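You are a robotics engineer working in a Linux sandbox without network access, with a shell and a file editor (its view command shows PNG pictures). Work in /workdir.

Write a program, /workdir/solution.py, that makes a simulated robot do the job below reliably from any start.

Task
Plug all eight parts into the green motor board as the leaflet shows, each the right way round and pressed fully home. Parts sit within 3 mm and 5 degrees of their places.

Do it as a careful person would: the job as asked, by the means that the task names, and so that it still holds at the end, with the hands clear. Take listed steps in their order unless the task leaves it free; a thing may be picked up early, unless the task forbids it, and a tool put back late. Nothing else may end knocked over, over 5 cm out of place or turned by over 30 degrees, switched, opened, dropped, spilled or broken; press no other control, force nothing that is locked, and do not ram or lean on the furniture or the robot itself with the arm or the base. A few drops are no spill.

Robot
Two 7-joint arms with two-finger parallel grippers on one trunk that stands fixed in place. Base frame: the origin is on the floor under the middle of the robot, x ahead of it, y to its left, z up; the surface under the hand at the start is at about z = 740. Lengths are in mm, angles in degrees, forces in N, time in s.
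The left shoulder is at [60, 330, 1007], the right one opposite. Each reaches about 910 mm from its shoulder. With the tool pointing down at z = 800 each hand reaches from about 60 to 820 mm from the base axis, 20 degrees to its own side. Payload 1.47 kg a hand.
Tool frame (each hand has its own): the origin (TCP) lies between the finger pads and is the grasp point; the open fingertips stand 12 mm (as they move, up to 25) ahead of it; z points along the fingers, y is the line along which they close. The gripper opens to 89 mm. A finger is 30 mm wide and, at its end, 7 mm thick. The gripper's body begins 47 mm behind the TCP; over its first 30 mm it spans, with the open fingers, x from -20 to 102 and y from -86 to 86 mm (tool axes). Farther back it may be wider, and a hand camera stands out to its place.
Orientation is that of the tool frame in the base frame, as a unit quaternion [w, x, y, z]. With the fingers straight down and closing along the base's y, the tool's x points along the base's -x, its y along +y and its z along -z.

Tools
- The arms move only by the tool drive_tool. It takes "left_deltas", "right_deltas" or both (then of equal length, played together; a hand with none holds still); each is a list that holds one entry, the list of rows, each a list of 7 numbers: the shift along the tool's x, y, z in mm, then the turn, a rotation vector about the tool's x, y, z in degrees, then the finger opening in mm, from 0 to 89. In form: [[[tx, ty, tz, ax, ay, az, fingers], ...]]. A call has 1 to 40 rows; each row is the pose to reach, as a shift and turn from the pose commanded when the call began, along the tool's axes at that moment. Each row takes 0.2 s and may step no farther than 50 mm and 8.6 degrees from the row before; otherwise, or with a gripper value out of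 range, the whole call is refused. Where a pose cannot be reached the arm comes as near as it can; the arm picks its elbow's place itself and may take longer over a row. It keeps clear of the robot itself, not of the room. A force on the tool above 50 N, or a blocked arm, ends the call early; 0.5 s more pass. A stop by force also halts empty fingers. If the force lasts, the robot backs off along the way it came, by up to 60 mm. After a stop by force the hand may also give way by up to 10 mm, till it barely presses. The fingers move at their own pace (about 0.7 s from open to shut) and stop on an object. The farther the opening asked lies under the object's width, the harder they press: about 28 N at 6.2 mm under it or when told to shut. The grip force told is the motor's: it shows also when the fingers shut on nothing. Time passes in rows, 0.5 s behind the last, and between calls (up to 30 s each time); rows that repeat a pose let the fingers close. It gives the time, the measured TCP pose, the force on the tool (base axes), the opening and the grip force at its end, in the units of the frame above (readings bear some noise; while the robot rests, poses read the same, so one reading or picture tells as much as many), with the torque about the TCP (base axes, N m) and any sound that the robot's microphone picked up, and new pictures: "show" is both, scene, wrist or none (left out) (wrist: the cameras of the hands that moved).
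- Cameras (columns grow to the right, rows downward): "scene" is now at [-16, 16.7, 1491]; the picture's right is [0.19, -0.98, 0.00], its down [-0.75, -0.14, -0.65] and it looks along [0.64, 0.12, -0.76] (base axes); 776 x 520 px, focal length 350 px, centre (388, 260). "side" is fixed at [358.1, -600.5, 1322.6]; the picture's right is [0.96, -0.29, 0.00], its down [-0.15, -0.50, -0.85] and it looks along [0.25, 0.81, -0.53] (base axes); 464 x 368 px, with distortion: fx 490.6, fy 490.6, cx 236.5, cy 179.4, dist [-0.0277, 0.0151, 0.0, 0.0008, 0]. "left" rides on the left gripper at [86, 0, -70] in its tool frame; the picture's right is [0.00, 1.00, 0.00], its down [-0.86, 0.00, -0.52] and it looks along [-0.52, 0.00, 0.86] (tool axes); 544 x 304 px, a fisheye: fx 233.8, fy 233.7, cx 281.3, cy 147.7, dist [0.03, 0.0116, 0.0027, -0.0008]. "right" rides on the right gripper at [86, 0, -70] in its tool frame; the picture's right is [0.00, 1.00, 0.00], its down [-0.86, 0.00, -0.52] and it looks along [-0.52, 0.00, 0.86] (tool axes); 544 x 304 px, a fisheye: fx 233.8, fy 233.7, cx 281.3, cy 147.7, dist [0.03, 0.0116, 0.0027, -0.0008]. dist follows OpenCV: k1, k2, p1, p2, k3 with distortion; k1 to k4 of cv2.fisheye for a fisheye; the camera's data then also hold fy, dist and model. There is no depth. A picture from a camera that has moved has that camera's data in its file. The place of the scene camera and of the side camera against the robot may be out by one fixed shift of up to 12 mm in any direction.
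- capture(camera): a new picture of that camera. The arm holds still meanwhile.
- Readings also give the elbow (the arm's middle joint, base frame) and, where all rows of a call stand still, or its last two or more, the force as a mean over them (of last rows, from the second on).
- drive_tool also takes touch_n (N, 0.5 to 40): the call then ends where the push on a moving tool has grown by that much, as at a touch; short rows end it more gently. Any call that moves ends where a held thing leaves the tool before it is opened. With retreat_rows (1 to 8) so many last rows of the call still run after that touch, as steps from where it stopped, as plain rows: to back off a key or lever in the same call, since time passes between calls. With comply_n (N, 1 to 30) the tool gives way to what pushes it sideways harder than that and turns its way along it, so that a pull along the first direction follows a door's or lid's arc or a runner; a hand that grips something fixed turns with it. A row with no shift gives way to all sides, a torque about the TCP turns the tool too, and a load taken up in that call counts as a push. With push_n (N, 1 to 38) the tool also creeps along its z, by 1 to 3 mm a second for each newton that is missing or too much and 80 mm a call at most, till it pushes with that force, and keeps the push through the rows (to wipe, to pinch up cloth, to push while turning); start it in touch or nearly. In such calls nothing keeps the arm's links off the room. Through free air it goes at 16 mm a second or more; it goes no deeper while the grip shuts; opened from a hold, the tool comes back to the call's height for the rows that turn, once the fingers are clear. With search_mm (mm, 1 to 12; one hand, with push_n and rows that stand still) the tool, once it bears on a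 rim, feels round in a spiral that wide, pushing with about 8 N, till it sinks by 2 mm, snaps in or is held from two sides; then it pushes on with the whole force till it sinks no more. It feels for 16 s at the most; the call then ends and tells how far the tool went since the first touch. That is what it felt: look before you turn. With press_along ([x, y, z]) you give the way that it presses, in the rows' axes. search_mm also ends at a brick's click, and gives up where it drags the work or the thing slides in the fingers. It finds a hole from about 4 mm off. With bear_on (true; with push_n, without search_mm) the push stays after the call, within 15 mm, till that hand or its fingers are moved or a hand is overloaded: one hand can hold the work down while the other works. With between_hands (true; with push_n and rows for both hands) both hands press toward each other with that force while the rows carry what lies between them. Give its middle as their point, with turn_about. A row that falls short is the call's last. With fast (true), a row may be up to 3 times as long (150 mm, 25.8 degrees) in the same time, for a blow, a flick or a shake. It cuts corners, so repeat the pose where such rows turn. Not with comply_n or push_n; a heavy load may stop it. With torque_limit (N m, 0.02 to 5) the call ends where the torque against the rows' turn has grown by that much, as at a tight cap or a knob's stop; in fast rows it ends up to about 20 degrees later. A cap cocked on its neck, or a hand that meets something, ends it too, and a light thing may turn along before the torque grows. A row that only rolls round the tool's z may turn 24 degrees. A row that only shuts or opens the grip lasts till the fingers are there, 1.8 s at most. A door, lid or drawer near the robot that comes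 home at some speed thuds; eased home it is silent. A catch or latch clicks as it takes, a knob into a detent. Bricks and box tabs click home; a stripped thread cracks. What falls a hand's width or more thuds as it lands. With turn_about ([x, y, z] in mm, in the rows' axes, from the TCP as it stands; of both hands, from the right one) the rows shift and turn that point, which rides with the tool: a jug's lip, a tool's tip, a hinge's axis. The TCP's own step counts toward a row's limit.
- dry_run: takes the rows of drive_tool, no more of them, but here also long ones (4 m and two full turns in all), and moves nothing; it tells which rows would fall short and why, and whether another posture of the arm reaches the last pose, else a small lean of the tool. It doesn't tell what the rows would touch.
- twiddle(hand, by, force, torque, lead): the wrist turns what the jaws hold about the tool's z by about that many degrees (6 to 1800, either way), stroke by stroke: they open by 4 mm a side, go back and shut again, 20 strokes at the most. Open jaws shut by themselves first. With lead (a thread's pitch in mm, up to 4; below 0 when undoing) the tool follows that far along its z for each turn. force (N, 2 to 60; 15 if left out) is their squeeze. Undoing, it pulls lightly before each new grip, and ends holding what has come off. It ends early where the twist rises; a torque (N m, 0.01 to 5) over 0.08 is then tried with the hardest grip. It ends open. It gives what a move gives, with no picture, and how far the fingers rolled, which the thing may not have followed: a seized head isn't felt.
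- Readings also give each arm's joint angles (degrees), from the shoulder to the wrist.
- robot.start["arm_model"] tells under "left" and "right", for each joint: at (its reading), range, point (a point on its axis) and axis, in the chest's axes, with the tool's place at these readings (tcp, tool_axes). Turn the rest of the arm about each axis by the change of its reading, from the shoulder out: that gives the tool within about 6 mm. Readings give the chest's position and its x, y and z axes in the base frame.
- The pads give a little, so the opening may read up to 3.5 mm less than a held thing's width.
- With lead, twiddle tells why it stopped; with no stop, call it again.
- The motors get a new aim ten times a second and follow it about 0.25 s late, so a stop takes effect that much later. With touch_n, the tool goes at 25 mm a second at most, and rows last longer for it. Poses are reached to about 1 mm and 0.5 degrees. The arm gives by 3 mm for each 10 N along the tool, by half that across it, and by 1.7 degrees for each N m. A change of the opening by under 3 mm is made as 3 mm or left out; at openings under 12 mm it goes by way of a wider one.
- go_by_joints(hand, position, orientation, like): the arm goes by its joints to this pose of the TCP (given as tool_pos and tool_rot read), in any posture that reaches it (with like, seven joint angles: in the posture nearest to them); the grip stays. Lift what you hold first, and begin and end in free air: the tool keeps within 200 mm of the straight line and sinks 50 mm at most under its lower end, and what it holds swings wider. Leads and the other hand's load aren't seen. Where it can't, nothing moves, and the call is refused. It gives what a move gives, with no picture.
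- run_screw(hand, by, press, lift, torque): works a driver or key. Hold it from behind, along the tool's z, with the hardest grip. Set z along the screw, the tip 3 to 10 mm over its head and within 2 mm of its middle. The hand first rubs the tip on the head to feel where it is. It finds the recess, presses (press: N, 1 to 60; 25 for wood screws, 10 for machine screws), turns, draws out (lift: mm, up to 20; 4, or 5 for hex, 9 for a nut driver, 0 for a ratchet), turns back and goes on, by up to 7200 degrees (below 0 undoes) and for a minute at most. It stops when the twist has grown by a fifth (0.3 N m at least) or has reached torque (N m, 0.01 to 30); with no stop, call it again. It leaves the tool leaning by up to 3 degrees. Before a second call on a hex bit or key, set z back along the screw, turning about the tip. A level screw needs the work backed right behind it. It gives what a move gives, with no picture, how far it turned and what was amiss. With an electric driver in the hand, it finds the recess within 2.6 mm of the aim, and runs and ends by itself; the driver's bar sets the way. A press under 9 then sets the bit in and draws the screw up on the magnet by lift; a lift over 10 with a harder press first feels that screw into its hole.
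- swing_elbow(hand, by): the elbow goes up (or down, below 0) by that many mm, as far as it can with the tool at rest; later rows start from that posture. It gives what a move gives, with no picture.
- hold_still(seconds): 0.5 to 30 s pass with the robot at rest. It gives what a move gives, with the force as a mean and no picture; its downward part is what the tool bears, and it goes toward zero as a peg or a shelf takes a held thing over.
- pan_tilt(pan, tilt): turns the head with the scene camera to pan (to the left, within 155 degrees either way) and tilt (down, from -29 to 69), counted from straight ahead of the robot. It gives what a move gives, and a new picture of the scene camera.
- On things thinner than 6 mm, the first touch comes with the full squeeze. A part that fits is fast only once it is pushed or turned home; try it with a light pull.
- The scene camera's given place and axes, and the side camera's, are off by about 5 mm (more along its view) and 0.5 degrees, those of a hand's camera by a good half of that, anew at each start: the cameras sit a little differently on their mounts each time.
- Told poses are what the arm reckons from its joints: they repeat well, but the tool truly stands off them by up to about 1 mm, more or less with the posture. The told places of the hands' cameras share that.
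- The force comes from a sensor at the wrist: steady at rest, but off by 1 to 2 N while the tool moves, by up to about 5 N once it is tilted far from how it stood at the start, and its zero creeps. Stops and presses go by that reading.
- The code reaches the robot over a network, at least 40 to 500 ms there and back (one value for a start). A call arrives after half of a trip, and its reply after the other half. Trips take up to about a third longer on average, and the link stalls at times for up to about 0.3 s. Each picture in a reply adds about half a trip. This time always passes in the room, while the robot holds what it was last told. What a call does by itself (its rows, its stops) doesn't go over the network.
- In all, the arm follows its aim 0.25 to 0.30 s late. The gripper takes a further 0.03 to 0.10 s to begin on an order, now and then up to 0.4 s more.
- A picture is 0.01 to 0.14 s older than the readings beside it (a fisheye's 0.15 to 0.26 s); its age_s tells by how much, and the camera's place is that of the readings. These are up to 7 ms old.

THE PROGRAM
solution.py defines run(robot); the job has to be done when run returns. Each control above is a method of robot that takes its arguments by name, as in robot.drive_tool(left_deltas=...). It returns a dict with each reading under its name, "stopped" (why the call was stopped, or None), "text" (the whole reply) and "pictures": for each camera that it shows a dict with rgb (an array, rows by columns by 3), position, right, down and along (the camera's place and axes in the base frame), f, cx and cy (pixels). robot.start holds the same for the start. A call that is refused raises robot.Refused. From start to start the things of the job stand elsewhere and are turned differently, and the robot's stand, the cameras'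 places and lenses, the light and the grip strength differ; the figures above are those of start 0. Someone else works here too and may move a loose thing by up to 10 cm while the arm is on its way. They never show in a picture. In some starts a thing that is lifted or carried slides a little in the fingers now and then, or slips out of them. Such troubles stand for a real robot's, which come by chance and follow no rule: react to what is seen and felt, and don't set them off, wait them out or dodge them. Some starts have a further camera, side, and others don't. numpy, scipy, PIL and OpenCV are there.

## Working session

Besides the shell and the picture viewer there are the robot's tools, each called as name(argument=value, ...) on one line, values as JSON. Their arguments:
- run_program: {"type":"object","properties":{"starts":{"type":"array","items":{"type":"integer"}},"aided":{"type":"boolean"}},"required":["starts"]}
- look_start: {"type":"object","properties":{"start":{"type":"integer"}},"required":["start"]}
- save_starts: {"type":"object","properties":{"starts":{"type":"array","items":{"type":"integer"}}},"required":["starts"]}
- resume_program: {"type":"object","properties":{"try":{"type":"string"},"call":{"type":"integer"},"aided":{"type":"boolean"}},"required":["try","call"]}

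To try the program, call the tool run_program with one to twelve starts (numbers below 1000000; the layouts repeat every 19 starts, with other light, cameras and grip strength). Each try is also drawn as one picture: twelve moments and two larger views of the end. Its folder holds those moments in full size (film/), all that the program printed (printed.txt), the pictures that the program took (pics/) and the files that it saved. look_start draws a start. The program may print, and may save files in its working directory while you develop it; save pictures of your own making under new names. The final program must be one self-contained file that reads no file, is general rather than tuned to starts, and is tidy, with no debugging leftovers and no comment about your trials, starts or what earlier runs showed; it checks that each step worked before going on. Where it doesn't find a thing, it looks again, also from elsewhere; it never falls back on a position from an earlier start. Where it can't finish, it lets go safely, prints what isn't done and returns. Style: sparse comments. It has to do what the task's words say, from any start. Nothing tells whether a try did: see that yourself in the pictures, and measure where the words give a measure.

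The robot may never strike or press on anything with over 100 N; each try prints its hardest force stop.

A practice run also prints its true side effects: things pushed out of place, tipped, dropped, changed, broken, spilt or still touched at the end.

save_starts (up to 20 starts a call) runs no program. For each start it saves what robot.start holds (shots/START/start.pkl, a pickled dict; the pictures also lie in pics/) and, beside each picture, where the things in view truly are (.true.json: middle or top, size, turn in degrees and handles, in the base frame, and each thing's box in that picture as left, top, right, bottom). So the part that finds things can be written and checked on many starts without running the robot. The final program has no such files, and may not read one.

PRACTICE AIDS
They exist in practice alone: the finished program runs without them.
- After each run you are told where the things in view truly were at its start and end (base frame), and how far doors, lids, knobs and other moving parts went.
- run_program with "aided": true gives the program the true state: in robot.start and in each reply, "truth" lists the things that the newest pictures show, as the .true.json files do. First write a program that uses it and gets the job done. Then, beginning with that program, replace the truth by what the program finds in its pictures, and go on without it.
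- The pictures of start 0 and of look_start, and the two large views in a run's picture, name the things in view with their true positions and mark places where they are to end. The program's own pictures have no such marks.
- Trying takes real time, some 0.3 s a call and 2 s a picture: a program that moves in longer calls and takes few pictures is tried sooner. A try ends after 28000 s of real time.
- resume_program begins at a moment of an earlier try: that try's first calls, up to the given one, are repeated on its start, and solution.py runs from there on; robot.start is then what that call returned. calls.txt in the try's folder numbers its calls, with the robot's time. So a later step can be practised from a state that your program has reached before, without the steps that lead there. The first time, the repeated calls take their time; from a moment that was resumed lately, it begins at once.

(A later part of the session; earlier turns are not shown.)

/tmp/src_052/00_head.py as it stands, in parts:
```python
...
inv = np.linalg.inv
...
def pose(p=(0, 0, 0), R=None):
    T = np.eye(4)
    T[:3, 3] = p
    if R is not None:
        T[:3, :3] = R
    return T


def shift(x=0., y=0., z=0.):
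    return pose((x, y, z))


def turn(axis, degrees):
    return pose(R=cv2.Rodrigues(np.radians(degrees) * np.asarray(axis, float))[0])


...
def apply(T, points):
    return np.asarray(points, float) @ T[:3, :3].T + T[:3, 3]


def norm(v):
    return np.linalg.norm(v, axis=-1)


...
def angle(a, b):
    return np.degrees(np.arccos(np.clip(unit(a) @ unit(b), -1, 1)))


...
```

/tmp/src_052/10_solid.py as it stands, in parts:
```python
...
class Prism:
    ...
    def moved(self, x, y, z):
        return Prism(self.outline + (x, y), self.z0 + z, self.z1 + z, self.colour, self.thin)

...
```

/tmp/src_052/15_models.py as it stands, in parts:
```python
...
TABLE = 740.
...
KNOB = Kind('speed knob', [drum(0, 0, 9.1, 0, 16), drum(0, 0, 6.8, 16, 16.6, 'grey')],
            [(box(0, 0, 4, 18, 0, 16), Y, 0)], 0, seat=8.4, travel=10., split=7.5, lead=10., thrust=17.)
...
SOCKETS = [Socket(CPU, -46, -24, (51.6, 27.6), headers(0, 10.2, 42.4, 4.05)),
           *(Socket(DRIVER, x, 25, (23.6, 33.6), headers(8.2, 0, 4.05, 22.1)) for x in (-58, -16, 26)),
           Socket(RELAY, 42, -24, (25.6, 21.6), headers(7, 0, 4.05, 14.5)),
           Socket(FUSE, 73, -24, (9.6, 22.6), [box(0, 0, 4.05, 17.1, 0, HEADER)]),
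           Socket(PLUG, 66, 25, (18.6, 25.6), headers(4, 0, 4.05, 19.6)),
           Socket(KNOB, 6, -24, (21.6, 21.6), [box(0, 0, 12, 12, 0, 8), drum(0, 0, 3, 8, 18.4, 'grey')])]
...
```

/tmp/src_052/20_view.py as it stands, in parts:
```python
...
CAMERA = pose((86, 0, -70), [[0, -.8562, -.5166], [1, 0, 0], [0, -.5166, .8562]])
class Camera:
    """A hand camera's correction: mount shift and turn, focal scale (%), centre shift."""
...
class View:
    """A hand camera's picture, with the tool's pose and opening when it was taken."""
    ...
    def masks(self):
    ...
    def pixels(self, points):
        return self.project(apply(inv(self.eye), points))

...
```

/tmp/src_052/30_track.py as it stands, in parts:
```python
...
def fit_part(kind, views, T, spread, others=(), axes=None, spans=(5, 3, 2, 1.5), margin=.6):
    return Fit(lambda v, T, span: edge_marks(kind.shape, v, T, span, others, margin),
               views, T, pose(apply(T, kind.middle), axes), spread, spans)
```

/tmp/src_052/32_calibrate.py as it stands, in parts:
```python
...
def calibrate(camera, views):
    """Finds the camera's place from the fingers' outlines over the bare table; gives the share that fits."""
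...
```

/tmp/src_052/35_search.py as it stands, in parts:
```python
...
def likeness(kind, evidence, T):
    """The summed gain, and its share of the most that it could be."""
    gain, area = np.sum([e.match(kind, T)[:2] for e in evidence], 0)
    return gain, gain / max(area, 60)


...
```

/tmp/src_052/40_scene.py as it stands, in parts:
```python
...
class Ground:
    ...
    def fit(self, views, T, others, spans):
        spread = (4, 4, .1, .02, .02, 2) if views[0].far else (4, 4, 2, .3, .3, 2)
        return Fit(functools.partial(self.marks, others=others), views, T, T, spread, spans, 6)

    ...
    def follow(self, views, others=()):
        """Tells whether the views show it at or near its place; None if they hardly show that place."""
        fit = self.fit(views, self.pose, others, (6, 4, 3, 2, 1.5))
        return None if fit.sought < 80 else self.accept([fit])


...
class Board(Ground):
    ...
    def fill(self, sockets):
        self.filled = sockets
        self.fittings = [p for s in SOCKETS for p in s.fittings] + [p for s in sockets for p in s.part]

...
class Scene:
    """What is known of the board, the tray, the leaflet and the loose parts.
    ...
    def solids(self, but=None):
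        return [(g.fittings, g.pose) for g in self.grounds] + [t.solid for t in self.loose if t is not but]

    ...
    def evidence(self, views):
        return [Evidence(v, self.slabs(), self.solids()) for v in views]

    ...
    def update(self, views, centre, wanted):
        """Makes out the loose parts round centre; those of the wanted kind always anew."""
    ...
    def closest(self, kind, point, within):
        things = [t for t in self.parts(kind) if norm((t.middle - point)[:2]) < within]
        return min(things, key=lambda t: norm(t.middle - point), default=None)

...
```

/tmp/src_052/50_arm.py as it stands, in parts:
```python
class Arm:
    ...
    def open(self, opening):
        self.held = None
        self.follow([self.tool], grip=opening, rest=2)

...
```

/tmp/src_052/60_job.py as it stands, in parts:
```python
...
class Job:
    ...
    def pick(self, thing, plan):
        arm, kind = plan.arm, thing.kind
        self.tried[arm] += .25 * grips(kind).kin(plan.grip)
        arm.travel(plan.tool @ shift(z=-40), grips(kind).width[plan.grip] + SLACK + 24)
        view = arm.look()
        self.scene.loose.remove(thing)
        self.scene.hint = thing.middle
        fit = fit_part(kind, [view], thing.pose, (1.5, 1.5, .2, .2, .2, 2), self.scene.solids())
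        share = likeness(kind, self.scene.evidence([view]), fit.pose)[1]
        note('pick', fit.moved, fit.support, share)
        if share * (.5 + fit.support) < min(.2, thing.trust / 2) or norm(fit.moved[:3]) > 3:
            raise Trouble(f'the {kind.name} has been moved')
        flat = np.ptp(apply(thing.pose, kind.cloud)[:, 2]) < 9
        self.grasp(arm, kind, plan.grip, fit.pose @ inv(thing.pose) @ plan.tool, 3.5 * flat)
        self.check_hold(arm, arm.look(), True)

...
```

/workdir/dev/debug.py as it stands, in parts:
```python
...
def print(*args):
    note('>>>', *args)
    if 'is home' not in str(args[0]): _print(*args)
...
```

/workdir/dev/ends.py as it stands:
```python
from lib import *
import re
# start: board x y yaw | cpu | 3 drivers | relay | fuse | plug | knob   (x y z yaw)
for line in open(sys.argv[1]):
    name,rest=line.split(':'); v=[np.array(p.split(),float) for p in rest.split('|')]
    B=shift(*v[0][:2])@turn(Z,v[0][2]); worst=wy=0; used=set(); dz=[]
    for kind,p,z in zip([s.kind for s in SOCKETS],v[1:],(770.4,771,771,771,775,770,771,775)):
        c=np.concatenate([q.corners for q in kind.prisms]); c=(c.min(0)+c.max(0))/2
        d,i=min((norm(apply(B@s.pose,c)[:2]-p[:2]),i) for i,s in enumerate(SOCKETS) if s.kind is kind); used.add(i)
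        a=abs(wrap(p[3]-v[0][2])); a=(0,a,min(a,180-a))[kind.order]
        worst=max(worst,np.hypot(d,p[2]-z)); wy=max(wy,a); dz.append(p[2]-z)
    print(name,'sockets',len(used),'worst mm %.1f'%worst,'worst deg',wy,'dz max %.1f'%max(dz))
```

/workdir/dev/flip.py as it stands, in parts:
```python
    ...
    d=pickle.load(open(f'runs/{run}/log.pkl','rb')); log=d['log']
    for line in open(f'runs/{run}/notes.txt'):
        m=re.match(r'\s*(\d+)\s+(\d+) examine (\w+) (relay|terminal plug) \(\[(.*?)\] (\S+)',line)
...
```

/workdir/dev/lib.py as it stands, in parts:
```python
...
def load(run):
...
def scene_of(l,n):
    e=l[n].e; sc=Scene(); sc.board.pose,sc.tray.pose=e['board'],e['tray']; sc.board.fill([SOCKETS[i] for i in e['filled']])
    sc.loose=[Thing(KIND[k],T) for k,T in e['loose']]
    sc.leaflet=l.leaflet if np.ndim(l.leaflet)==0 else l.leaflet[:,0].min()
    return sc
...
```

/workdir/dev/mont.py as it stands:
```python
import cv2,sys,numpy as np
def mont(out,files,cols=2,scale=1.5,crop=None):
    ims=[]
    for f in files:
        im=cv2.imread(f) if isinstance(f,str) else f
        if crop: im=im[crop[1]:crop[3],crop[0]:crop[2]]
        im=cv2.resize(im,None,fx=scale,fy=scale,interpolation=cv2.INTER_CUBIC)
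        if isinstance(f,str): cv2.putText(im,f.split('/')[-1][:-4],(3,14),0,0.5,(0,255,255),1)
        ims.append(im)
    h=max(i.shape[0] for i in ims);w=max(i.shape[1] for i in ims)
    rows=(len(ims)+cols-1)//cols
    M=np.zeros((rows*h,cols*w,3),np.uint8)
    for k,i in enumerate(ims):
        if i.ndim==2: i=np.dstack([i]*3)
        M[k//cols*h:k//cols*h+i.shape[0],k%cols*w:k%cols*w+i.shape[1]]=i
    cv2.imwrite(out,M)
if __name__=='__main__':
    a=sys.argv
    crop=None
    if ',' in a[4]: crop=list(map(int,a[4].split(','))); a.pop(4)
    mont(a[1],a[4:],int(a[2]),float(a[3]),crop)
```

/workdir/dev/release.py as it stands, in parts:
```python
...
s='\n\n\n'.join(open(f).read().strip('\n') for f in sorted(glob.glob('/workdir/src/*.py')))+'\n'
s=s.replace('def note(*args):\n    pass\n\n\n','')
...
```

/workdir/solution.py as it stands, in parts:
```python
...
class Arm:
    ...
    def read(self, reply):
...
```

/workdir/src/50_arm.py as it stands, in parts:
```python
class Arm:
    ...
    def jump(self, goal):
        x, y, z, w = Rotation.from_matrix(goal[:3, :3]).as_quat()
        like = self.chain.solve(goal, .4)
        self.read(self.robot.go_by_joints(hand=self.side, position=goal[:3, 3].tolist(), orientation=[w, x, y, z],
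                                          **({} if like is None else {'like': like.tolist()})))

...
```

```bash
cd /workdir && cat > dev/k166.py <<'E'
from lib import *
import json
R='runs/052_start166/pics/'
cam=Camera()
def view(n,opening):
    d=json.load(open(R+'%03d_right.json'%n)); d['rgb']=cv2.imread(R+'%03d_right.png'%n)[...,::-1]
    M=Rotation.from_matrix(np.c_[d['right'],d['down'],d['along']]).as_matrix()
    return View(d,pose(d['position'],M)@inv(CAMERA),opening,cam)
print(calibrate(cam,[view(13,88.7),view(16,35)]),cam.white,cam.error)
def scene():
    sc=Scene(); sc.board.pose=shift(613,69,TABLE+17.6)@turn(Z,115); sc.board.fill(SOCKETS[:7]); sc.tray.pose=shift(590,-184,752)@turn(Z,-89); sc.leaflet=800
    return sc
if __name__=='__main__':
  rows=[]
  for vs,p in (((472,475,477),479),((483,485,487),489),((494,496,498),500),((504,506,508),511),((515,517,519),521),((525,527,529),532)):
    sc=scene(); views=[view(n,88.7) for n in vs]; sc.tray.follow(views)
    sc.update(views,np.array([542,-227,760.]),KNOB); t=sc.closest(KNOB,np.array([542,-227,760.]),70)
    v=view(p,48); fit=fit_part(KNOB,[v],t.pose,(1.5,1.5,.2,.2,.2,2),[s for s in sc.solids(t)])
    sc.loose=[]; share=likeness(KNOB,sc.evidence([v]),fit.pose)[1]
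    print(p,t.middle,round(angle(t.pose[:3,2],Z)),'trust %.2f'%t.trust,'moved',fit.moved[:3],'support %.2f share %.2f'%(fit.support,share))
    c=np.int32(v.pixels(t.middle)); sl=np.s_[c[1]-25:c[1]+25,c[0]-25:c[0]+25]
    e=sc.evidence([v])[0]
    tiles=[v.rgb[sl][...,::-1]]+[np.uint8(m[sl])[...,None].repeat(3,2)*255 for m in (v.masks['black'],v.masks['grey'],v.masks['foam'],v.masks['purple'],v.masks['red'],e.known)]
    rows.append(cv2.resize(np.hstack(tiles),None,fx=4,fy=4,interpolation=0))
    hsv=cv2.cvtColor((v.soft/cam.white).astype(np.float32),cv2.COLOR_RGB2HSV)
    ref=np.median(hsv[...,2][(hsv[...,1]<.15)&(hsv[...,2]>50)])
    print('   cap',hsv[c[1]+5,c[0]]/(1,1,ref),'side',hsv[c[1]-11,c[0]]/(1,1,ref),'foam',hsv[c[1]-40,c[0]]/(1,1,ref),ref)
  cv2.imwrite('v/b.png',np.vstack(rows))
E
python3 dev/k166.py
```

```text
0.9655172413793104 [1.19 1.01 0.8 ] [-1.4   0.75 -4.41  0.1  -0.06  0.07  0.2  -0.72 -0.13]
479 [ 541.48 -226.91  759.93] 0 trust 0.55 moved [-0.13  0.21 -0.01] support 0.97 share 0.02
   cap [226.11   0.22   0.94] side [353.95   0.37   0.18] foam [344.48   0.36   1.33] 144.42462
489 [ 541.37 -226.76  759.75] 0 trust 0.59 moved [ 0.11 -0.12  0.07] support 0.90 share 0.11
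   cap [228.55   0.21   0.89] side [349.51   0.34   0.19] foam [344.61   0.36   1.34] 148.14143
500 [ 541.43 -226.74  759.66] 0 trust 0.56 moved [-0.14 -0.04  0.06] support 0.92 share 0.04
   cap [228.73   0.21   0.92] side [352.41   0.31   0.19] foam [344.46   0.36   1.33] 152.5392
511 [ 541.33 -226.76  759.76] 0 trust 0.54 moved [-0.06  0.08  0.09] support 0.93 share -0.05
   cap [227.29   0.22   0.89] side [357.97   0.32   0.19] foam [344.82   0.36   1.32] 154.07524
521 [ 541.27 -226.86  759.55] 0 trust 0.54 moved [0.03 0.12 0.15] support 0.90 share 0.08
   cap [225.33   0.22   0.89] side [352.82   0.35   0.19] foam [345.27   0.36   1.34] 157.58188
532 [ 541.39 -226.96  759.66] 0 trust 0.58 moved [-0.04  0.24  0.05] support 0.91 share 0.32
   cap [226.63   0.18   0.74] side [350.28   0.36   0.2 ] foam [346.43   0.35   1.34] 152.6854
```

View /workdir/v/b.png

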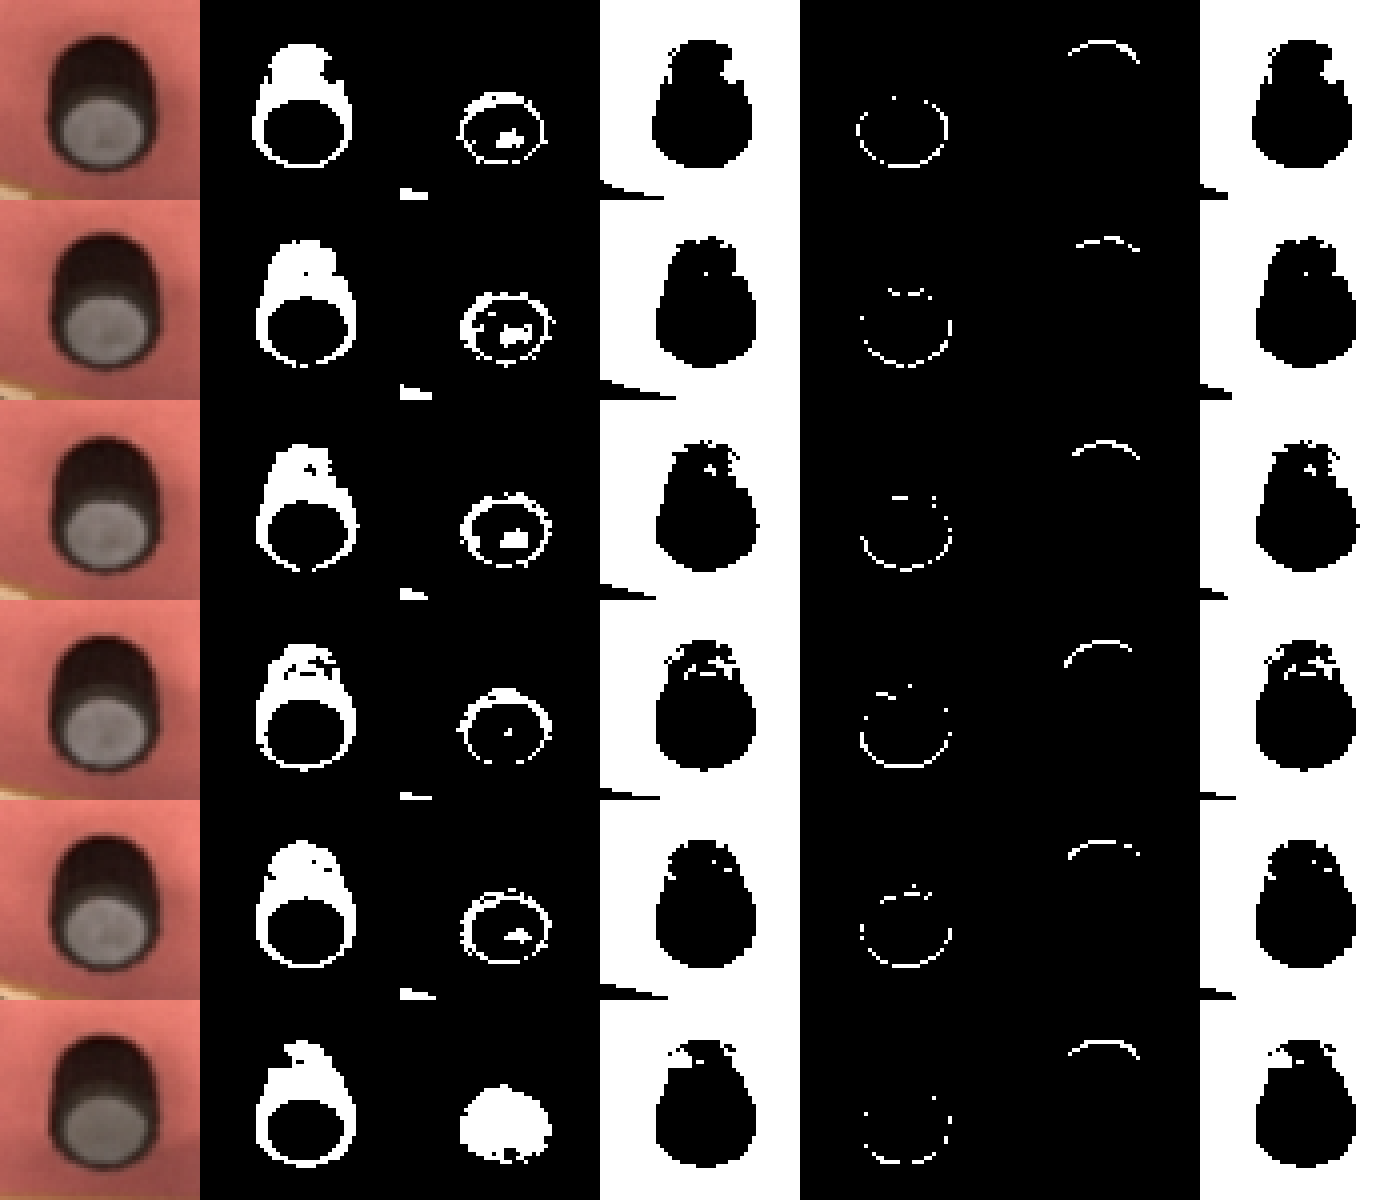

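```bash
cd /workdir && cat > dev/pickcheck.py <<'E'
from lib import *
import re
from multiprocessing import Pool
def one(run):
    cv2.setNumThreads(1)
    l=load(run); out=[]; rng=np.random.default_rng(0); last=None
    for line in open(f'runs/{run}/notes.txt'):
        w=line.split()
        if w[2]=='examine': last=' '.join(w[4:]).split(' (')[0].replace(' None','')
        if w[2]!='pick' or last not in KIND: continue
        n=int(w[1]); v=l[n]; sc=scene_of(l,n); k=KIND[last]
        c=[t for t in sc.loose if t.kind is k]
        if not c: continue
        t=min(c,key=lambda t:norm(t.middle-apply(v.tool,(0,0,45)))); sc.loose.remove(t); ev=sc.evidence([v])
        for d in (0,4,6,9,14,25,40):
            for a in rng.uniform(0,360,1 if d==0 else 3):
                T=pose(turn(Z,a)[:3,0]*d)@t.pose
                f=fit_part(k,[v],T,(1.5,1.5,.2,.2,.2,2),sc.solids()); share=likeness(k,ev,f.pose)[1]
                out.append((k.name,d,f.support,share*(.5+f.support),norm(f.moved[:3]),norm(apply(f.pose,k.middle)-t.middle),f.count))
    return out
runs=[r.split('/')[1] for r in sorted(glob.glob('runs/0[34]*/log.pkl')) if r.split('/')[1][:3] in ('033','034','036','041','042')]
with Pool(6) as p: rows=sum(p.map(one,runs),[])
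for k in KIND:
    a=np.array([r[1:] for r in rows if r[0]==k]); z=a[a[:,0]==0]; w=a[(a[:,4]>3)&(a[:,3]<=3)]
    print(k,'true n',len(z),'support pct',np.percentile(z[:,1],(0,10,50)),'colour pct',np.percentile(z[:,2],(0,2,10,50)),
          '| wrong n',len(w),'pass colour',(w[:,2]>=.2).sum(),'extra by support>.6/.7/.8',[int(((w[:,2]<.2)&(w[:,1]>s)).sum()) for s in (.6,.7,.8)])
E
nproc; OMP_NUM_THREADS=1 timeout 560 python3 dev/pickcheck.py; grep -h "examine .* speed knob (" runs/03[346]*/notes.txt runs/04[12]*/notes.txt | awk '{gsub(/\)/,"",$NF); print $NF}' | sort -n | awk '{a[NR]=$1} END{print NR, "lowest:", a[1],a[2],a[3],a[4],a[5],a[6],"median",a[int(NR/2)]}'; grep -c "has been moved" runs/0[345]*/printed.txt | grep -v ":0"
```

```text
2
processor module true n 71 support pct [0.17 0.83 0.88] colour pct [-0.69  0.71  0.9   1.05] | wrong n 1105 pass colour 182 extra by support>.6/.7/.8 [13, 0, 0]
motor driver true n 231 support pct [0.62 0.73 0.83] colour pct [0.37 0.41 0.47 0.67] | wrong n 3539 pass colour 151 extra by support>.6/.7/.8 [95, 9, 0]
relay true n 71 support pct [0.79 0.88 0.98] colour pct [0.94 1.1  1.15 1.27] | wrong n 863 pass colour 240 extra by support>.6/.7/.8 [0, 0, 0]
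fuse true n 82 support pct [0.58 0.73 0.82] colour pct [0.39 0.49 0.61 0.77] | wrong n 1060 pass colour 71 extra by support>.6/.7/.8 [13, 4, 0]
terminal plug true n 69 support pct [0.9  0.95 1.  ] colour pct [0.55 0.56 0.7  0.89] | wrong n 865 pass colour 75 extra by support>.6/.7/.8 [8, 3, 0]
speed knob true n 60 support pct [0.65 0.85 0.9 ] colour pct [0.44 0.45 0.49 0.57] | wrong n 670 pass colour 1 extra by support>.6/.7/.8 [0, 0, 0]
61 lowest: 0.51 0.53 0.55 0.57 0.58 0.59 median 0.68
runs/042_start128/printed.txt:1
runs/045_start154/printed.txt:1
runs/052_start166/printed.txt:5
```

```bash
cd /workdir && python3 - <<'E'
p='src/60_job.py'; s=open(p).read()
old='''        if share * (.5 + fit.support) < min(.2, thing.trust / 2) or norm(fit.moved[:3]) > 3:
'''
new='''        seen = fit.support > .8 or share * (.5 + fit.support) > min(.2, thing.trust / 2)
        if not seen or norm(fit.moved[:3]) > 3:
'''
assert s.count(old)==1; open(p,'w').write(s.replace(old,new))
E
python3 dev/k166.py | grep support | awk '{print $1, "support", $(NF-2), ($(NF-2)>.8?"accepted":"refused")}'; python3 dev/release.py && diff solution.py /tmp/solution_052.py; cp solution.py /tmp/solution_053.py; cp -r src /tmp/src_053
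```

```text
479 support 0.97 accepted
489 support 0.90 accepted
500 support 0.92 accepted
511 support 0.93 accepted
521 support 0.90 accepted
532 support 0.91 accepted
1856 lines; longest 120
1550,1551c1550
<         seen = fit.support > .8 or share * (.5 + fit.support) > min(.2, thing.trust / 2)
<         if not seen or norm(fit.moved[:3]) > 3:
---
>         if share * (.5 + fit.support) < min(.2, thing.trust / 2) or norm(fit.moved[:3]) > 3:
```

run_program(starts=[168,169,170,171,172,173,174,175,176,177])

```text
start 168: the program ran to its end; ended at 1132 s after 504 calls; force stops 0; side effects: none; picture: runs/053_start168/film.png
truly, at the start (base frame, mm): motor board middle [634.0, 175.0, 759.0], turned -26.0 degrees; processor module middle [547.0, -37.0, 762.0], turned -90.0 degrees; motor driver middle [653.0, -25.0, 763.0], turned -90.0 degrees; motor driver middle [653.0, -80.0, 763.0], turned -90.0 degrees; motor driver middle [653.0, -135.0, 763.0], turned -90.0 degrees; relay middle [600.0, -25.0, 767.0], turned -90.0 degrees; fuse middle [629.0, -82.0, 754.0], turned 0.0 degrees; terminal plug middle [584.0, -135.0, 759.0], turned -11.0 degrees; speed knob middle [543.0, -94.0, 760.0], turned -136.0 degrees; module board middle [595.0, -80.0, 749.0], turned -90.0 degrees
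truly, at the end (base frame, mm): motor board middle [634.0, 176.0, 759.0], turned -26.0 degrees; processor module middle [582.0, 174.0, 770.0], turned -26.0 degrees; motor driver middle [630.0, 205.0, 771.0], turned -26.0 degrees; motor driver middle [593.0, 223.0, 771.0], turned -26.0 degrees; motor driver middle [668.0, 187.0, 771.0], turned -26.0 degrees; relay middle [661.0, 136.0, 775.0], turned -26.0 degrees; fuse middle [689.0, 122.0, 770.0], turned -26.0 degrees; terminal plug middle [704.0, 169.0, 771.0], turned 155.0 degrees; speed knob middle [629.0, 151.0, 775.0], turned -125.0 degrees
1: the processor module is home.
2: the motor driver is home.
3: the motor driver is home.
4: the motor driver is home.
5: the relay is home.
6: the fuse is home.
7: the terminal plug is home.
8: the speed knob is home.
All eight parts are home.

start 169: the program ran to its end; ended at 922 s after 414 calls; force stops 0; side effects: none; picture: runs/053_start169/film.png
truly, at the start (base frame, mm): motor board middle [543.0, 213.0, 759.0], turned -15.0 degrees; processor module middle [547.0, -37.0, 762.0], turned -90.0 degrees; motor driver middle [653.0, -25.0, 763.0], turned -90.0 degrees; motor driver middle [653.0, -80.0, 763.0], turned -90.0 degrees; motor driver middle [653.0, -135.0, 763.0], turned -90.0 degrees; relay middle [600.0, -25.0, 767.0], turned -90.0 degrees; fuse middle [600.0, -80.0, 762.0], turned -90.0 degrees; terminal plug middle [600.0, -135.0, 762.0], turned -90.0 degrees; speed knob middle [542.0, -107.0, 760.0], turned 17.0 degrees; module board middle [595.0, -80.0, 749.0], turned -90.0 degrees
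truly, at the end (base frame, mm): motor board middle [543.0, 213.0, 759.0], turned -15.0 degrees; processor module middle [491.0, 202.0, 771.0], turned -15.0 degrees; motor driver middle [574.0, 230.0, 771.0], turned -15.0 degrees; motor driver middle [534.0, 241.0, 771.0], turned -15.0 degrees; motor driver middle [493.0, 252.0, 771.0], turned -15.0 degrees; relay middle [577.0, 179.0, 775.0], turned -15.0 degrees; fuse middle [607.0, 171.0, 770.0], turned -14.0 degrees; terminal plug middle [613.0, 220.0, 771.0], turned -15.0 degrees; speed knob middle [542.0, 188.0, 775.0], turned 45.0 degrees
1: the processor module is home.
2: the motor driver is home.
3: the motor driver is home.
4: the motor driver is home.
5: the relay is home.
6: the fuse is home.
7: the terminal plug is home.
8: the speed knob is home.
All eight parts are home.

start 170: the program ran to its end; ended at 1254 s after 567 calls; force stops 0; side effects: none; picture: runs/053_start170/film.png
truly, at the start (base frame, mm): motor board middle [696.0, 197.0, 759.0], turned -55.0 degrees; processor module middle [643.0, -63.0, 762.0], turned 145.0 degrees; motor driver middle [756.0, -28.0, 763.0], turned -94.0 degrees; motor driver middle [752.0, -83.0, 763.0], turned -94.0 degrees; motor driver middle [748.0, -138.0, 763.0], turned -94.0 degrees; relay middle [703.0, -24.0, 767.0], turned -94.0 degrees; fuse middle [699.0, -79.0, 762.0], turned -94.0 degrees; terminal plug middle [695.0, -134.0, 762.0], turned -94.0 degrees; speed knob middle [643.0, -117.0, 760.0], turned -94.0 degrees; module board middle [694.0, -79.0, 749.0], turned -94.0 degrees
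truly, at the end (base frame, mm): motor board middle [696.0, 197.0, 759.0], turned -55.0 degrees; processor module middle [649.0, 221.0, 770.0], turned -55.0 degrees; motor driver middle [731.0, 190.0, 771.0], turned -55.0 degrees; motor driver middle [707.0, 224.0, 771.0], turned -55.0 degrees; motor driver middle [682.0, 258.0, 771.0], turned -55.0 degrees; relay middle [700.0, 149.0, 775.0], turned -54.0 degrees; fuse middle [718.0, 123.0, 770.0], turned -55.0 degrees; terminal plug middle [754.0, 157.0, 771.0], turned -54.0 degrees; speed knob middle [679.0, 178.0, 775.0], turned -85.0 degrees
1: the processor module is home.
2: the motor driver is home.
3: the motor driver is home.
4: the motor driver is home.
5: the relay is home.
6: the fuse is home.
7: the terminal plug is home.
8: the speed knob is home.
All eight parts are home.

start 171: the program ran to its end; ended at 1093 s after 487 calls; force stops 0; side effects: none; picture: runs/053_start171/film.png
truly, at the start (base frame, mm): motor board middle [634.0, 141.0, 759.0], turned -137.0 degrees; processor module middle [547.0, -37.0, 762.0], turned -90.0 degrees; motor driver middle [653.0, -25.0, 763.0], turned -90.0 degrees; motor driver middle [653.0, -80.0, 763.0], turned -90.0 degrees; motor driver middle [653.0, -135.0, 763.0], turned -90.0 degrees; relay middle [585.0, -45.0, 761.0], turned 102.0 degrees; fuse middle [622.0, -31.0, 754.0], turned 21.0 degrees; terminal plug middle [600.0, -135.0, 762.0], turned -90.0 degrees; speed knob middle [547.0, -122.0, 760.0], turned -90.0 degrees; module board middle [595.0, -80.0, 749.0], turned -90.0 degrees
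truly, at the end (base frame, mm): motor board middle [634.0, 141.0, 759.0], turned -137.0 degrees; processor module middle [652.0, 190.0, 770.0], turned -137.0 degrees; motor driver middle [663.0, 134.0, 771.0], turned -137.0 degrees; motor driver middle [693.0, 162.0, 771.0], turned -137.0 degrees; motor driver middle [632.0, 105.0, 771.0], turned -137.0 degrees; relay middle [587.0, 130.0, 775.0], turned 43.0 degrees; fuse middle [564.0, 109.0, 770.0], turned 43.0 degrees; terminal plug middle [602.0, 78.0, 771.0], turned -137.0 degrees; speed knob middle [613.0, 155.0, 775.0], turned -36.0 degrees
1: the processor module is home.
2: the motor driver is home.
3: the motor driver is home.
4: the motor driver is home.
5: the relay is home.
6: the fuse is home.
7: the terminal plug is home.
8: the speed knob is home.
All eight parts are home.

start 172: the program ran to its end; ended at 930 s after 472 calls; force stops 0; side effects: none; picture: runs/053_start172/film.png
truly, at the start (base frame, mm): motor board middle [593.0, 179.0, 759.0], turned 94.0 degrees; processor module middle [553.0, -66.0, 762.0], turned 171.0 degrees; motor driver middle [653.0, -25.0, 763.0], turned -90.0 degrees; motor driver middle [653.0, -80.0, 763.0], turned -90.0 degrees; motor driver middle [653.0, -135.0, 763.0], turned -90.0 degrees; relay middle [600.0, -25.0, 767.0], turned -90.0 degrees; fuse middle [600.0, -80.0, 762.0], turned -90.0 degrees; terminal plug middle [578.0, -109.0, 759.0], turned -11.0 degrees; speed knob middle [547.0, -122.0, 760.0], turned -90.0 degrees; module board middle [595.0, -80.0, 749.0], turned -90.0 degrees
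truly, at the end (base frame, mm): motor board middle [593.0, 179.0, 759.0], turned 94.0 degrees; processor module middle [620.0, 134.0, 770.0], turned 94.0 degrees; motor driver middle [566.0, 203.0, 771.0], turned 94.0 degrees; motor driver middle [569.0, 161.0, 771.0], turned 94.0 degrees; motor driver middle [572.0, 119.0, 771.0], turned 94.0 degrees; relay middle [614.0, 222.0, 775.0], turned -86.0 degrees; fuse middle [612.0, 253.0, 770.0], turned -86.0 degrees; terminal plug middle [564.0, 243.0, 771.0], turned -86.0 degrees; speed knob middle [617.0, 186.0, 775.0], turned -116.0 degrees
1: the processor module is home.
2: the motor driver is home.
3: the motor driver is home.
4: the motor driver is home.
5: the relay is home.
6: the fuse is home.
7: the terminal plug is home.
8: the speed knob is home.
All eight parts are home.

start 173: the program ran to its end; ended at 1557 s after 674 calls; force stops 0; side effects: none; picture: runs/053_start173/film.png
truly, at the start (base frame, mm): motor board middle [587.0, 228.0, 759.0], turned -132.0 degrees; processor module middle [549.0, 17.0, 762.0], turned -93.0 degrees; motor driver middle [656.0, 24.0, 763.0], turned -93.0 degrees; motor driver middle [639.0, -44.0, 763.0], turned -7.0 degrees; motor driver middle [650.0, -85.0, 763.0], turned -93.0 degrees; relay middle [603.0, 27.0, 767.0], turned -93.0 degrees; fuse middle [586.0, -51.0, 754.0], turned -91.0 degrees; terminal plug middle [597.0, -83.0, 762.0], turned -93.0 degrees; speed knob middle [545.0, -67.0, 760.0], turned -93.0 degrees; module board middle [595.0, -28.0, 749.0], turned -93.0 degrees
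truly, at the end (base frame, mm): motor board middle [587.0, 228.0, 759.0], turned -132.0 degrees; processor module middle [601.0, 279.0, 770.0], turned -132.0 degrees; motor driver middle [616.0, 223.0, 771.0], turned -132.0 degrees; motor driver middle [645.0, 255.0, 771.0], turned -132.0 degrees; motor driver middle [588.0, 192.0, 771.0], turned -132.0 degrees; relay middle [541.0, 213.0, 775.0], turned -133.0 degrees; fuse middle [521.0, 190.0, 770.0], turned -132.0 degrees; terminal plug middle [561.0, 163.0, 771.0], turned 47.0 degrees; speed knob middle [565.0, 240.0, 775.0], turned 67.0 degrees
Trying again: the processor module slipped out.
Trying again: the processor module slipped out.
1: the processor module is home.
2: the motor driver is home.
3: the motor driver is home.
4: the motor driver is home.
5: the relay is home.
6: the fuse is home.
7: the terminal plug is home.
Trying again: the speed knob slipped out.
Trying again: no speed knob was found.
8: the speed knob is home.
All eight parts are home.

start 174: the program ran to its end; ended at 1286 s after 584 calls; force stops 0; side effects: none; picture: runs/053_start174/film.png
truly, at the start (base frame, mm): motor board middle [637.0, 213.0, 759.0], turned -36.0 degrees; processor module middle [597.0, -37.0, 762.0], turned -90.0 degrees; motor driver middle [703.0, -25.0, 763.0], turned -90.0 degrees; motor driver middle [703.0, -80.0, 763.0], turned -90.0 degrees; motor driver middle [703.0, -135.0, 763.0], turned -90.0 degrees; relay middle [650.0, -25.0, 767.0], turned -90.0 degrees; fuse middle [650.0, -80.0, 762.0], turned -90.0 degrees; terminal plug middle [650.0, -135.0, 762.0], turned -90.0 degrees; speed knob middle [597.0, -122.0, 760.0], turned -90.0 degrees; module board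 middle [645.0, -80.0, 749.0], turned -90.0 degrees
truly, at the end (base frame, mm): motor board middle [638.0, 213.0, 759.0], turned -36.0 degrees; processor module middle [586.0, 221.0, 771.0], turned -36.0 degrees; motor driver middle [639.0, 243.0, 771.0], turned -36.0 degrees; motor driver middle [673.0, 218.0, 772.0], turned -36.0 degrees; motor driver middle [606.0, 268.0, 771.0], turned -36.0 degrees; relay middle [657.0, 169.0, 775.0], turned -36.0 degrees; fuse middle [682.0, 150.0, 770.0], turned -35.0 degrees; terminal plug middle [705.0, 194.0, 771.0], turned 144.0 degrees; speed knob middle [628.0, 190.0, 775.0], turned -62.0 degrees
1: the processor module is home.
2: the motor driver is home.
Trying again: the motor driver slipped out.
3: the motor driver is home.
4: the motor driver is home.
5: the relay is home.
6: the fuse is home.
Trying again: the terminal plug slipped out.
7: the terminal plug is home.
8: the speed knob is home.
All eight parts are home.

start 175: the program ran to its end; ended at 1067 s after 535 calls; force stops 1, the hardest at 52 N; side effects: none; picture: runs/053_start175/film.png
truly, at the start (base frame, mm): motor board middle [635.0, 103.0, 759.0], turned -131.0 degrees; processor module middle [547.0, -87.0, 762.0], turned -90.0 degrees; motor driver middle [643.0, -73.0, 763.0], turned -177.0 degrees; motor driver middle [653.0, -130.0, 763.0], turned -90.0 degrees; motor driver middle [639.0, -189.0, 763.0], turned 167.0 degrees; relay middle [600.0, -75.0, 767.0], turned -90.0 degrees; fuse middle [621.0, -136.0, 754.0], turned -93.0 degrees; terminal plug middle [600.0, -185.0, 762.0], turned -90.0 degrees; speed knob middle [547.0, -172.0, 760.0], turned -90.0 degrees; module board middle [595.0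, -130.0, 749.0], turned -90.0 degrees
truly, at the end (base frame, mm): motor board middle [635.0, 103.0, 759.0], turned -131.0 degrees; processor module middle [647.0, 154.0, 770.0], turned -131.0 degrees; motor driver middle [692.0, 130.0, 771.0], turned -131.0 degrees; motor driver middle [664.0, 99.0, 771.0], turned -131.0 degrees; motor driver middle [636.0, 67.0, 771.0], turned -131.0 degrees; relay middle [589.0, 87.0, 775.0], turned -131.0 degrees; fuse middle [569.0, 64.0, 770.0], turned 48.0 degrees; terminal plug middle [610.0, 37.0, 771.0], turned -132.0 degrees; speed knob middle [613.0, 114.0, 775.0], turned -16.0 degrees
1: the processor module is home.
2: the motor driver is home.
3: the motor driver is home.
4: the motor driver is home.
5: the relay is home.
Trying again: the fuse slipped out.
6: the fuse is home.
7: the terminal plug is home.
8: the speed knob is home.
All eight parts are home.

start 176: the program ran to its end; ended at 1637 s after 768 calls; force stops 1, the hardest at 57 N; side effects: none; picture: runs/053_start176/film.png
truly, at the start (base frame, mm): motor board middle [677.0, 104.0, 759.0], turned -145.0 degrees; processor module middle [609.0, -77.0, 762.0], turned -73.0 degrees; motor driver middle [703.0, -75.0, 763.0], turned -90.0 degrees; motor driver middle [703.0, -130.0, 763.0], turned -90.0 degrees; motor driver middle [703.0, -185.0, 763.0], turned -90.0 degrees; relay middle [650.0, -75.0, 767.0], turned -90.0 degrees; fuse middle [632.0, -150.0, 754.0], turned -119.0 degrees; terminal plug middle [650.0, -185.0, 762.0], turned -90.0 degrees; speed knob middle [605.0, -182.0, 760.0], turned 88.0 degrees; module board middle [645.0, -130.0, 749.0], turned -90.0 degrees
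truly, at the end (base frame, mm): motor board middle [676.0, 104.0, 759.0], turned -145.0 degrees; processor module middle [701.0, 150.0, 771.0], turned -145.0 degrees; motor driver middle [704.0, 93.0, 771.0], turned -145.0 degrees; motor driver middle [738.0, 117.0, 771.0], turned -145.0 degrees; motor driver middle [669.0, 69.0, 771.0], turned -145.0 degrees; relay middle [628.0, 100.0, 775.0], turned -146.0 degrees; fuse middle [603.0, 82.0, 770.0], turned -145.0 degrees; terminal plug middle [636.0, 46.0, 771.0], turned -145.0 degrees; speed knob middle [658.0, 120.0, 775.0], turned -126.0 degrees
Trying again: the processor module slipped out.
Trying again: the processor module slipped out.
Trying again: the processor module slipped out.
1: the processor module is home.
Trying again: the motor driver slipped out.
2: the motor driver is home.
3: the motor driver is home.
Trying again: the motor driver does not go into its socket.
4: the motor driver is home.
5: the relay is home.
6: the fuse is home.
7: the terminal plug is home.
Looking for the board again.
Trying again: the speed knob does not go into its socket.
8: the speed knob is home.
All eight parts are home.

start 177: the program ran to its end; ended at 1117 s after 526 calls; force stops 1, the hardest at 50 N; side effects: none; picture: runs/053_start177/film.png
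truly, at the start (base frame, mm): motor board middle [561.0, 269.0, 759.0], turned 75.0 degrees; processor module middle [535.0, 5.0, 762.0], turned -87.0 degrees; motor driver middle [641.0, 23.0, 763.0], turned -87.0 degrees; motor driver middle [643.0, -32.0, 763.0], turned -87.0 degrees; motor driver middle [646.0, -87.0, 763.0], turned -87.0 degrees; relay middle [603.0, -33.0, 767.0], turned -100.0 degrees; fuse middle [569.0, 9.0, 754.0], turned 3.0 degrees; terminal plug middle [593.0, -89.0, 762.0], turned -87.0 degrees; speed knob middle [560.0, -61.0, 760.0], turned -175.0 degrees; module board middle [585.0, -35.0, 749.0], turned -87.0 degrees
truly, at the end (base frame, mm): motor board middle [561.0, 269.0, 759.0], turned 75.0 degrees; processor module middle [572.0, 218.0, 770.0], turned 75.0 degrees; motor driver middle [532.0, 260.0, 771.0], turned 75.0 degrees; motor driver middle [521.0, 220.0, 771.0], turned 75.0 degrees; motor driver middle [543.0, 301.0, 771.0], turned 75.0 degrees; relay middle [594.0, 304.0, 775.0], turned -105.0 degrees; fuse middle [602.0, 334.0, 770.0], turned 75.0 degrees; terminal plug middle [553.0, 339.0, 771.0], turned -105.0 degrees; speed knob middle [585.0, 269.0, 775.0], turned -87.0 degrees
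1: the processor module is home.
2: the motor driver is home.
3: the motor driver is home.
4: the motor driver is home.
5: the relay is home.
Trying again: the fuse slipped out.
6: the fuse is home.
7: the terminal plug is home.
8: the speed knob is home.
All eight parts are home.
```

```bash
cd /workdir && cmp solution.py /tmp/solution_053.py && echo same; cat > v/r4.txt <<'E'
168: 634 176 -26 | 582 174 770 -26 | 630 205 771 -26 | 593 223 771 -26 | 668 187 771 -26 | 661 136 775 -26 | 689 122 770 -26 | 704 169 771 155 | 629 151 775 -125
169: 543 213 -15 | 491 202 771 -15 | 574 230 771 -15 | 534 241 771 -15 | 493 252 771 -15 | 577 179 775 -15 | 607 171 770 -14 | 613 220 771 -15 | 542 188 775 45
170: 696 197 -55 | 649 221 770 -55 | 731 190 771 -55 | 707 224 771 -55 | 682 258 771 -55 | 700 149 775 -54 | 718 123 770 -55 | 754 157 771 -54 | 679 178 775 -85
171: 634 141 -137 | 652 190 770 -137 | 663 134 771 -137 | 693 162 771 -137 | 632 105 771 -137 | 587 130 775 43 | 564 109 770 43 | 602 78 771 -137 | 613 155 775 -36
172: 593 179 94 | 620 134 770 94 | 566 203 771 94 | 569 161 771 94 | 572 119 771 94 | 614 222 775 -86 | 612 253 770 -86 | 564 243 771 -86 | 617 186 775 -116
173: 587 228 -132 | 601 279 770 -132 | 616 223 771 -132 | 645 255 771 -132 | 588 192 771 -132 | 541 213 775 -133 | 521 190 770 -132 | 561 163 771 47 | 565 240 775 67
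174: 638 213 -36 | 586 221 771 -36 | 639 243 771 -36 | 673 218 772 -36 | 606 268 771 -36 | 657 169 775 -36 | 682 150 770 -35 | 705 194 771 144 | 628 190 775 -62
175: 635 103 -131 | 647 154 770 -131 | 692 130 771 -131 | 664 99 771 -131 | 636 67 771 -131 | 589 87 775 -131 | 569 64 770 48 | 610 37 771 -132 | 613 114 775 -16
176: 676 104 -145 | 701 150 771 -145 | 704 93 771 -145 | 738 117 771 -145 | 669 69 771 -145 | 628 100 775 -146 | 603 82 770 -145 | 636 46 771 -145 | 658 120 775 -126
177: 561 269 75 | 572 218 770 75 | 532 260 771 75 | 521 220 771 75 | 543 301 771 75 | 594 304 775 -105 | 602 334 770 75 | 553 339 771 -105 | 585 269 775 -87
E
python3 dev/ends.py /workdir/v/r4.txt; for s in 173 176; do ls runs/053_start$s/pics | grep png | tail -48 | tr '\n' ' '; echo; done
```

```text
same
168 sockets 8 worst mm 1.0 worst deg 1.0 dz max 0.0
169 sockets 8 worst mm 1.1 worst deg 1.0 dz max 0.6
170 sockets 8 worst mm 1.5 worst deg 1.0 dz max 0.0
171 sockets 8 worst mm 0.8 worst deg 0 dz max 0.0
172 sockets 8 worst mm 0.8 worst deg 0 dz max 0.0
173 sockets 8 worst mm 0.9 worst deg 1.0 dz max 0.0
174 sockets 8 worst mm 1.2 worst deg 1.0 dz max 1.0
175 sockets 8 worst mm 0.8 worst deg 1.0 dz max 0.0
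176 sockets 8 worst mm 1.0 worst deg 1.0 dz max 0.6
177 sockets 8 worst mm 1.3 worst deg 0 dz max 0.0
582_left.png 584_left.png 586_left.png 588_left.png 590_left.png 592_left.png 596_right.png 599_right.png 602_left.png 604_left.png 606_left.png 610_right.png 613_right.png 616_left.png 619_right.png 624_right.png 628_left.png 630_left.png 632_left.png 634_left.png 636_left.png 638_left.png 640_left.png 644_right.png 648_left.png 650_left.png 652_left.png 654_left.png 656_left.png 658_left.png 660_left.png 662_left.png 664_left.png 666_left.png 668_left.png 670_left.png 672_left.png 675_left.png 677_left.png 679_left.png 682_left.png 686_left.png 690_left.png 692_left.png 702_left.png 726_left.png 728_left.png 730_left.png 
585_right.png 590_right.png 602_left.png 604_left.png 606_left.png 608_left.png 613_left.png 622_left.png 624_right.png 626_right.png 628_right.png 639_right.png 641_right.png 643_right.png 669_right.png 671_right.png 673_right.png 675_right.png 677_right.png 679_right.png 681_right.png 685_right.png 690_right.png 692_right.png 716_right.png 718_right.png 720_right.png 722_right.png 724_right.png 726_right.png 729_right.png 733_right.png 737_right.png 739_right.png 753_right.png 756_right.png 759_right.png 769_left.png 771_left.png 773_left.png 776_left.png 781_left.png 785_left.png 787_left.png 797_left.png 820_left.png 823_left.png 825_left.png 
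```

View /workdir/runs/053_start176/film.png

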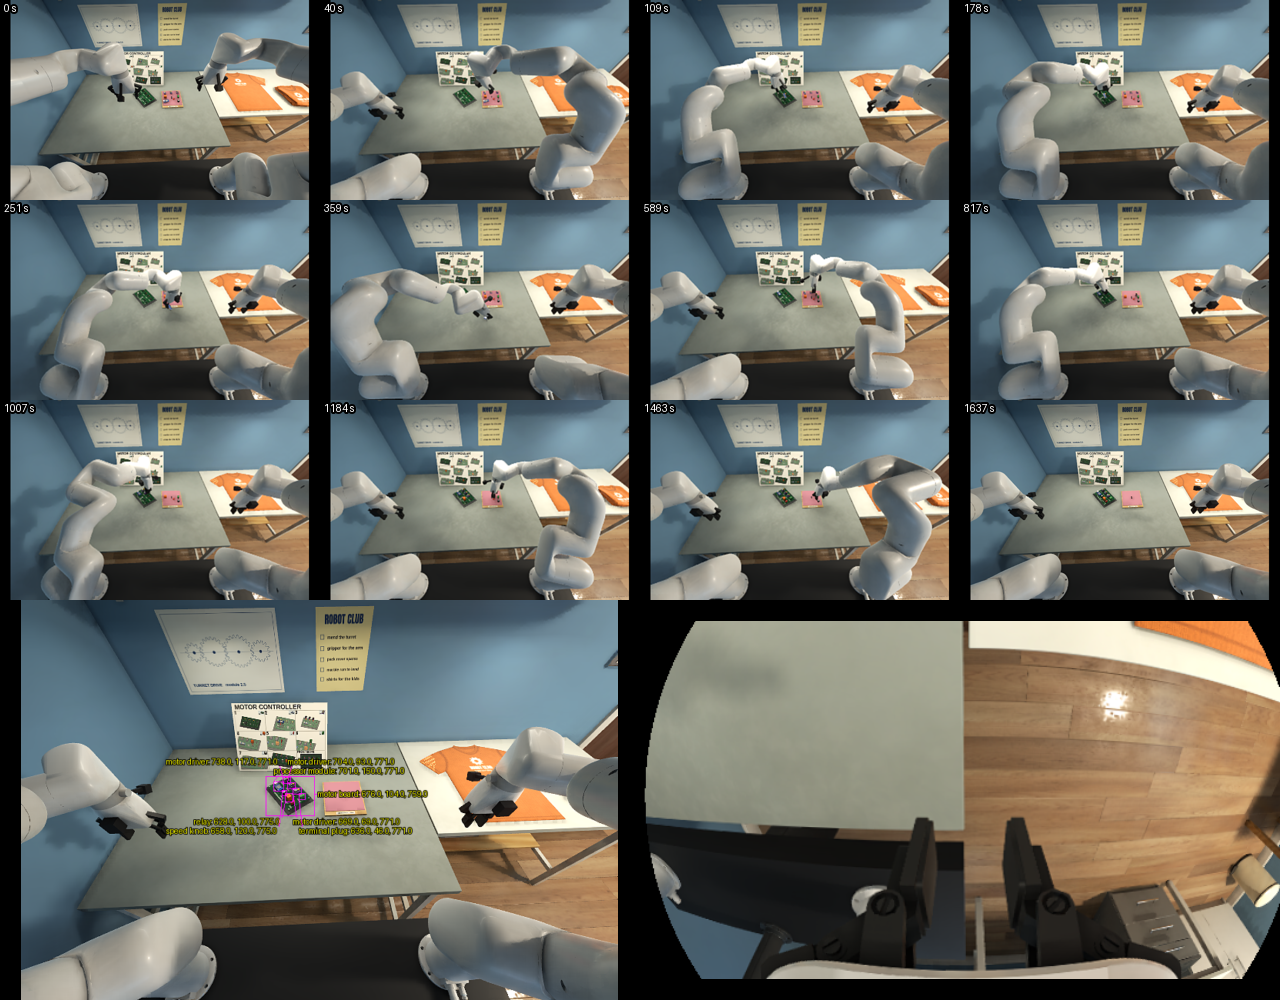

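```bash
cd /workdir && python3 - <<'E'
import cv2,numpy as np,glob,os
R='runs/053_start173/pics/'
fs=[f for f in sorted(glob.glob(R+'*.png')) if 560<=int(os.path.basename(f)[:3])<=682]
print(len(fs),[os.path.basename(f)[:5] for f in fs])
ims=[cv2.putText(cv2.resize(cv2.imread(f),(326,182),interpolation=cv2.INTER_AREA),os.path.basename(f)[:5],(10,30),0,.7,(0,255,255),2) for f in fs]
ims+=[0*ims[0]]*(-len(ims)%6)
cv2.imwrite('v/a.png',np.vstack([np.hstack(ims[k:k+6]) for k in range(0,len(ims),6)]))
E
```

```text
51 ['561_l', '563_l', '565_l', '567_l', '569_l', '571_l', '573_l', '575_l', '578_l', '580_l', '582_l', '584_l', '586_l', '588_l', '590_l', '592_l', '596_r', '599_r', '602_l', '604_l', '606_l', '610_r', '613_r', '616_l', '619_r', '624_r', '628_l', '630_l', '632_l', '634_l', '636_l', '638_l', '640_l', '644_r', '648_l', '650_l', '652_l', '654_l', '656_l', '658_l', '660_l', '662_l', '664_l', '666_l', '668_l', '670_l', '672_l', '675_l', '677_l', '679_l', '682_l']
```

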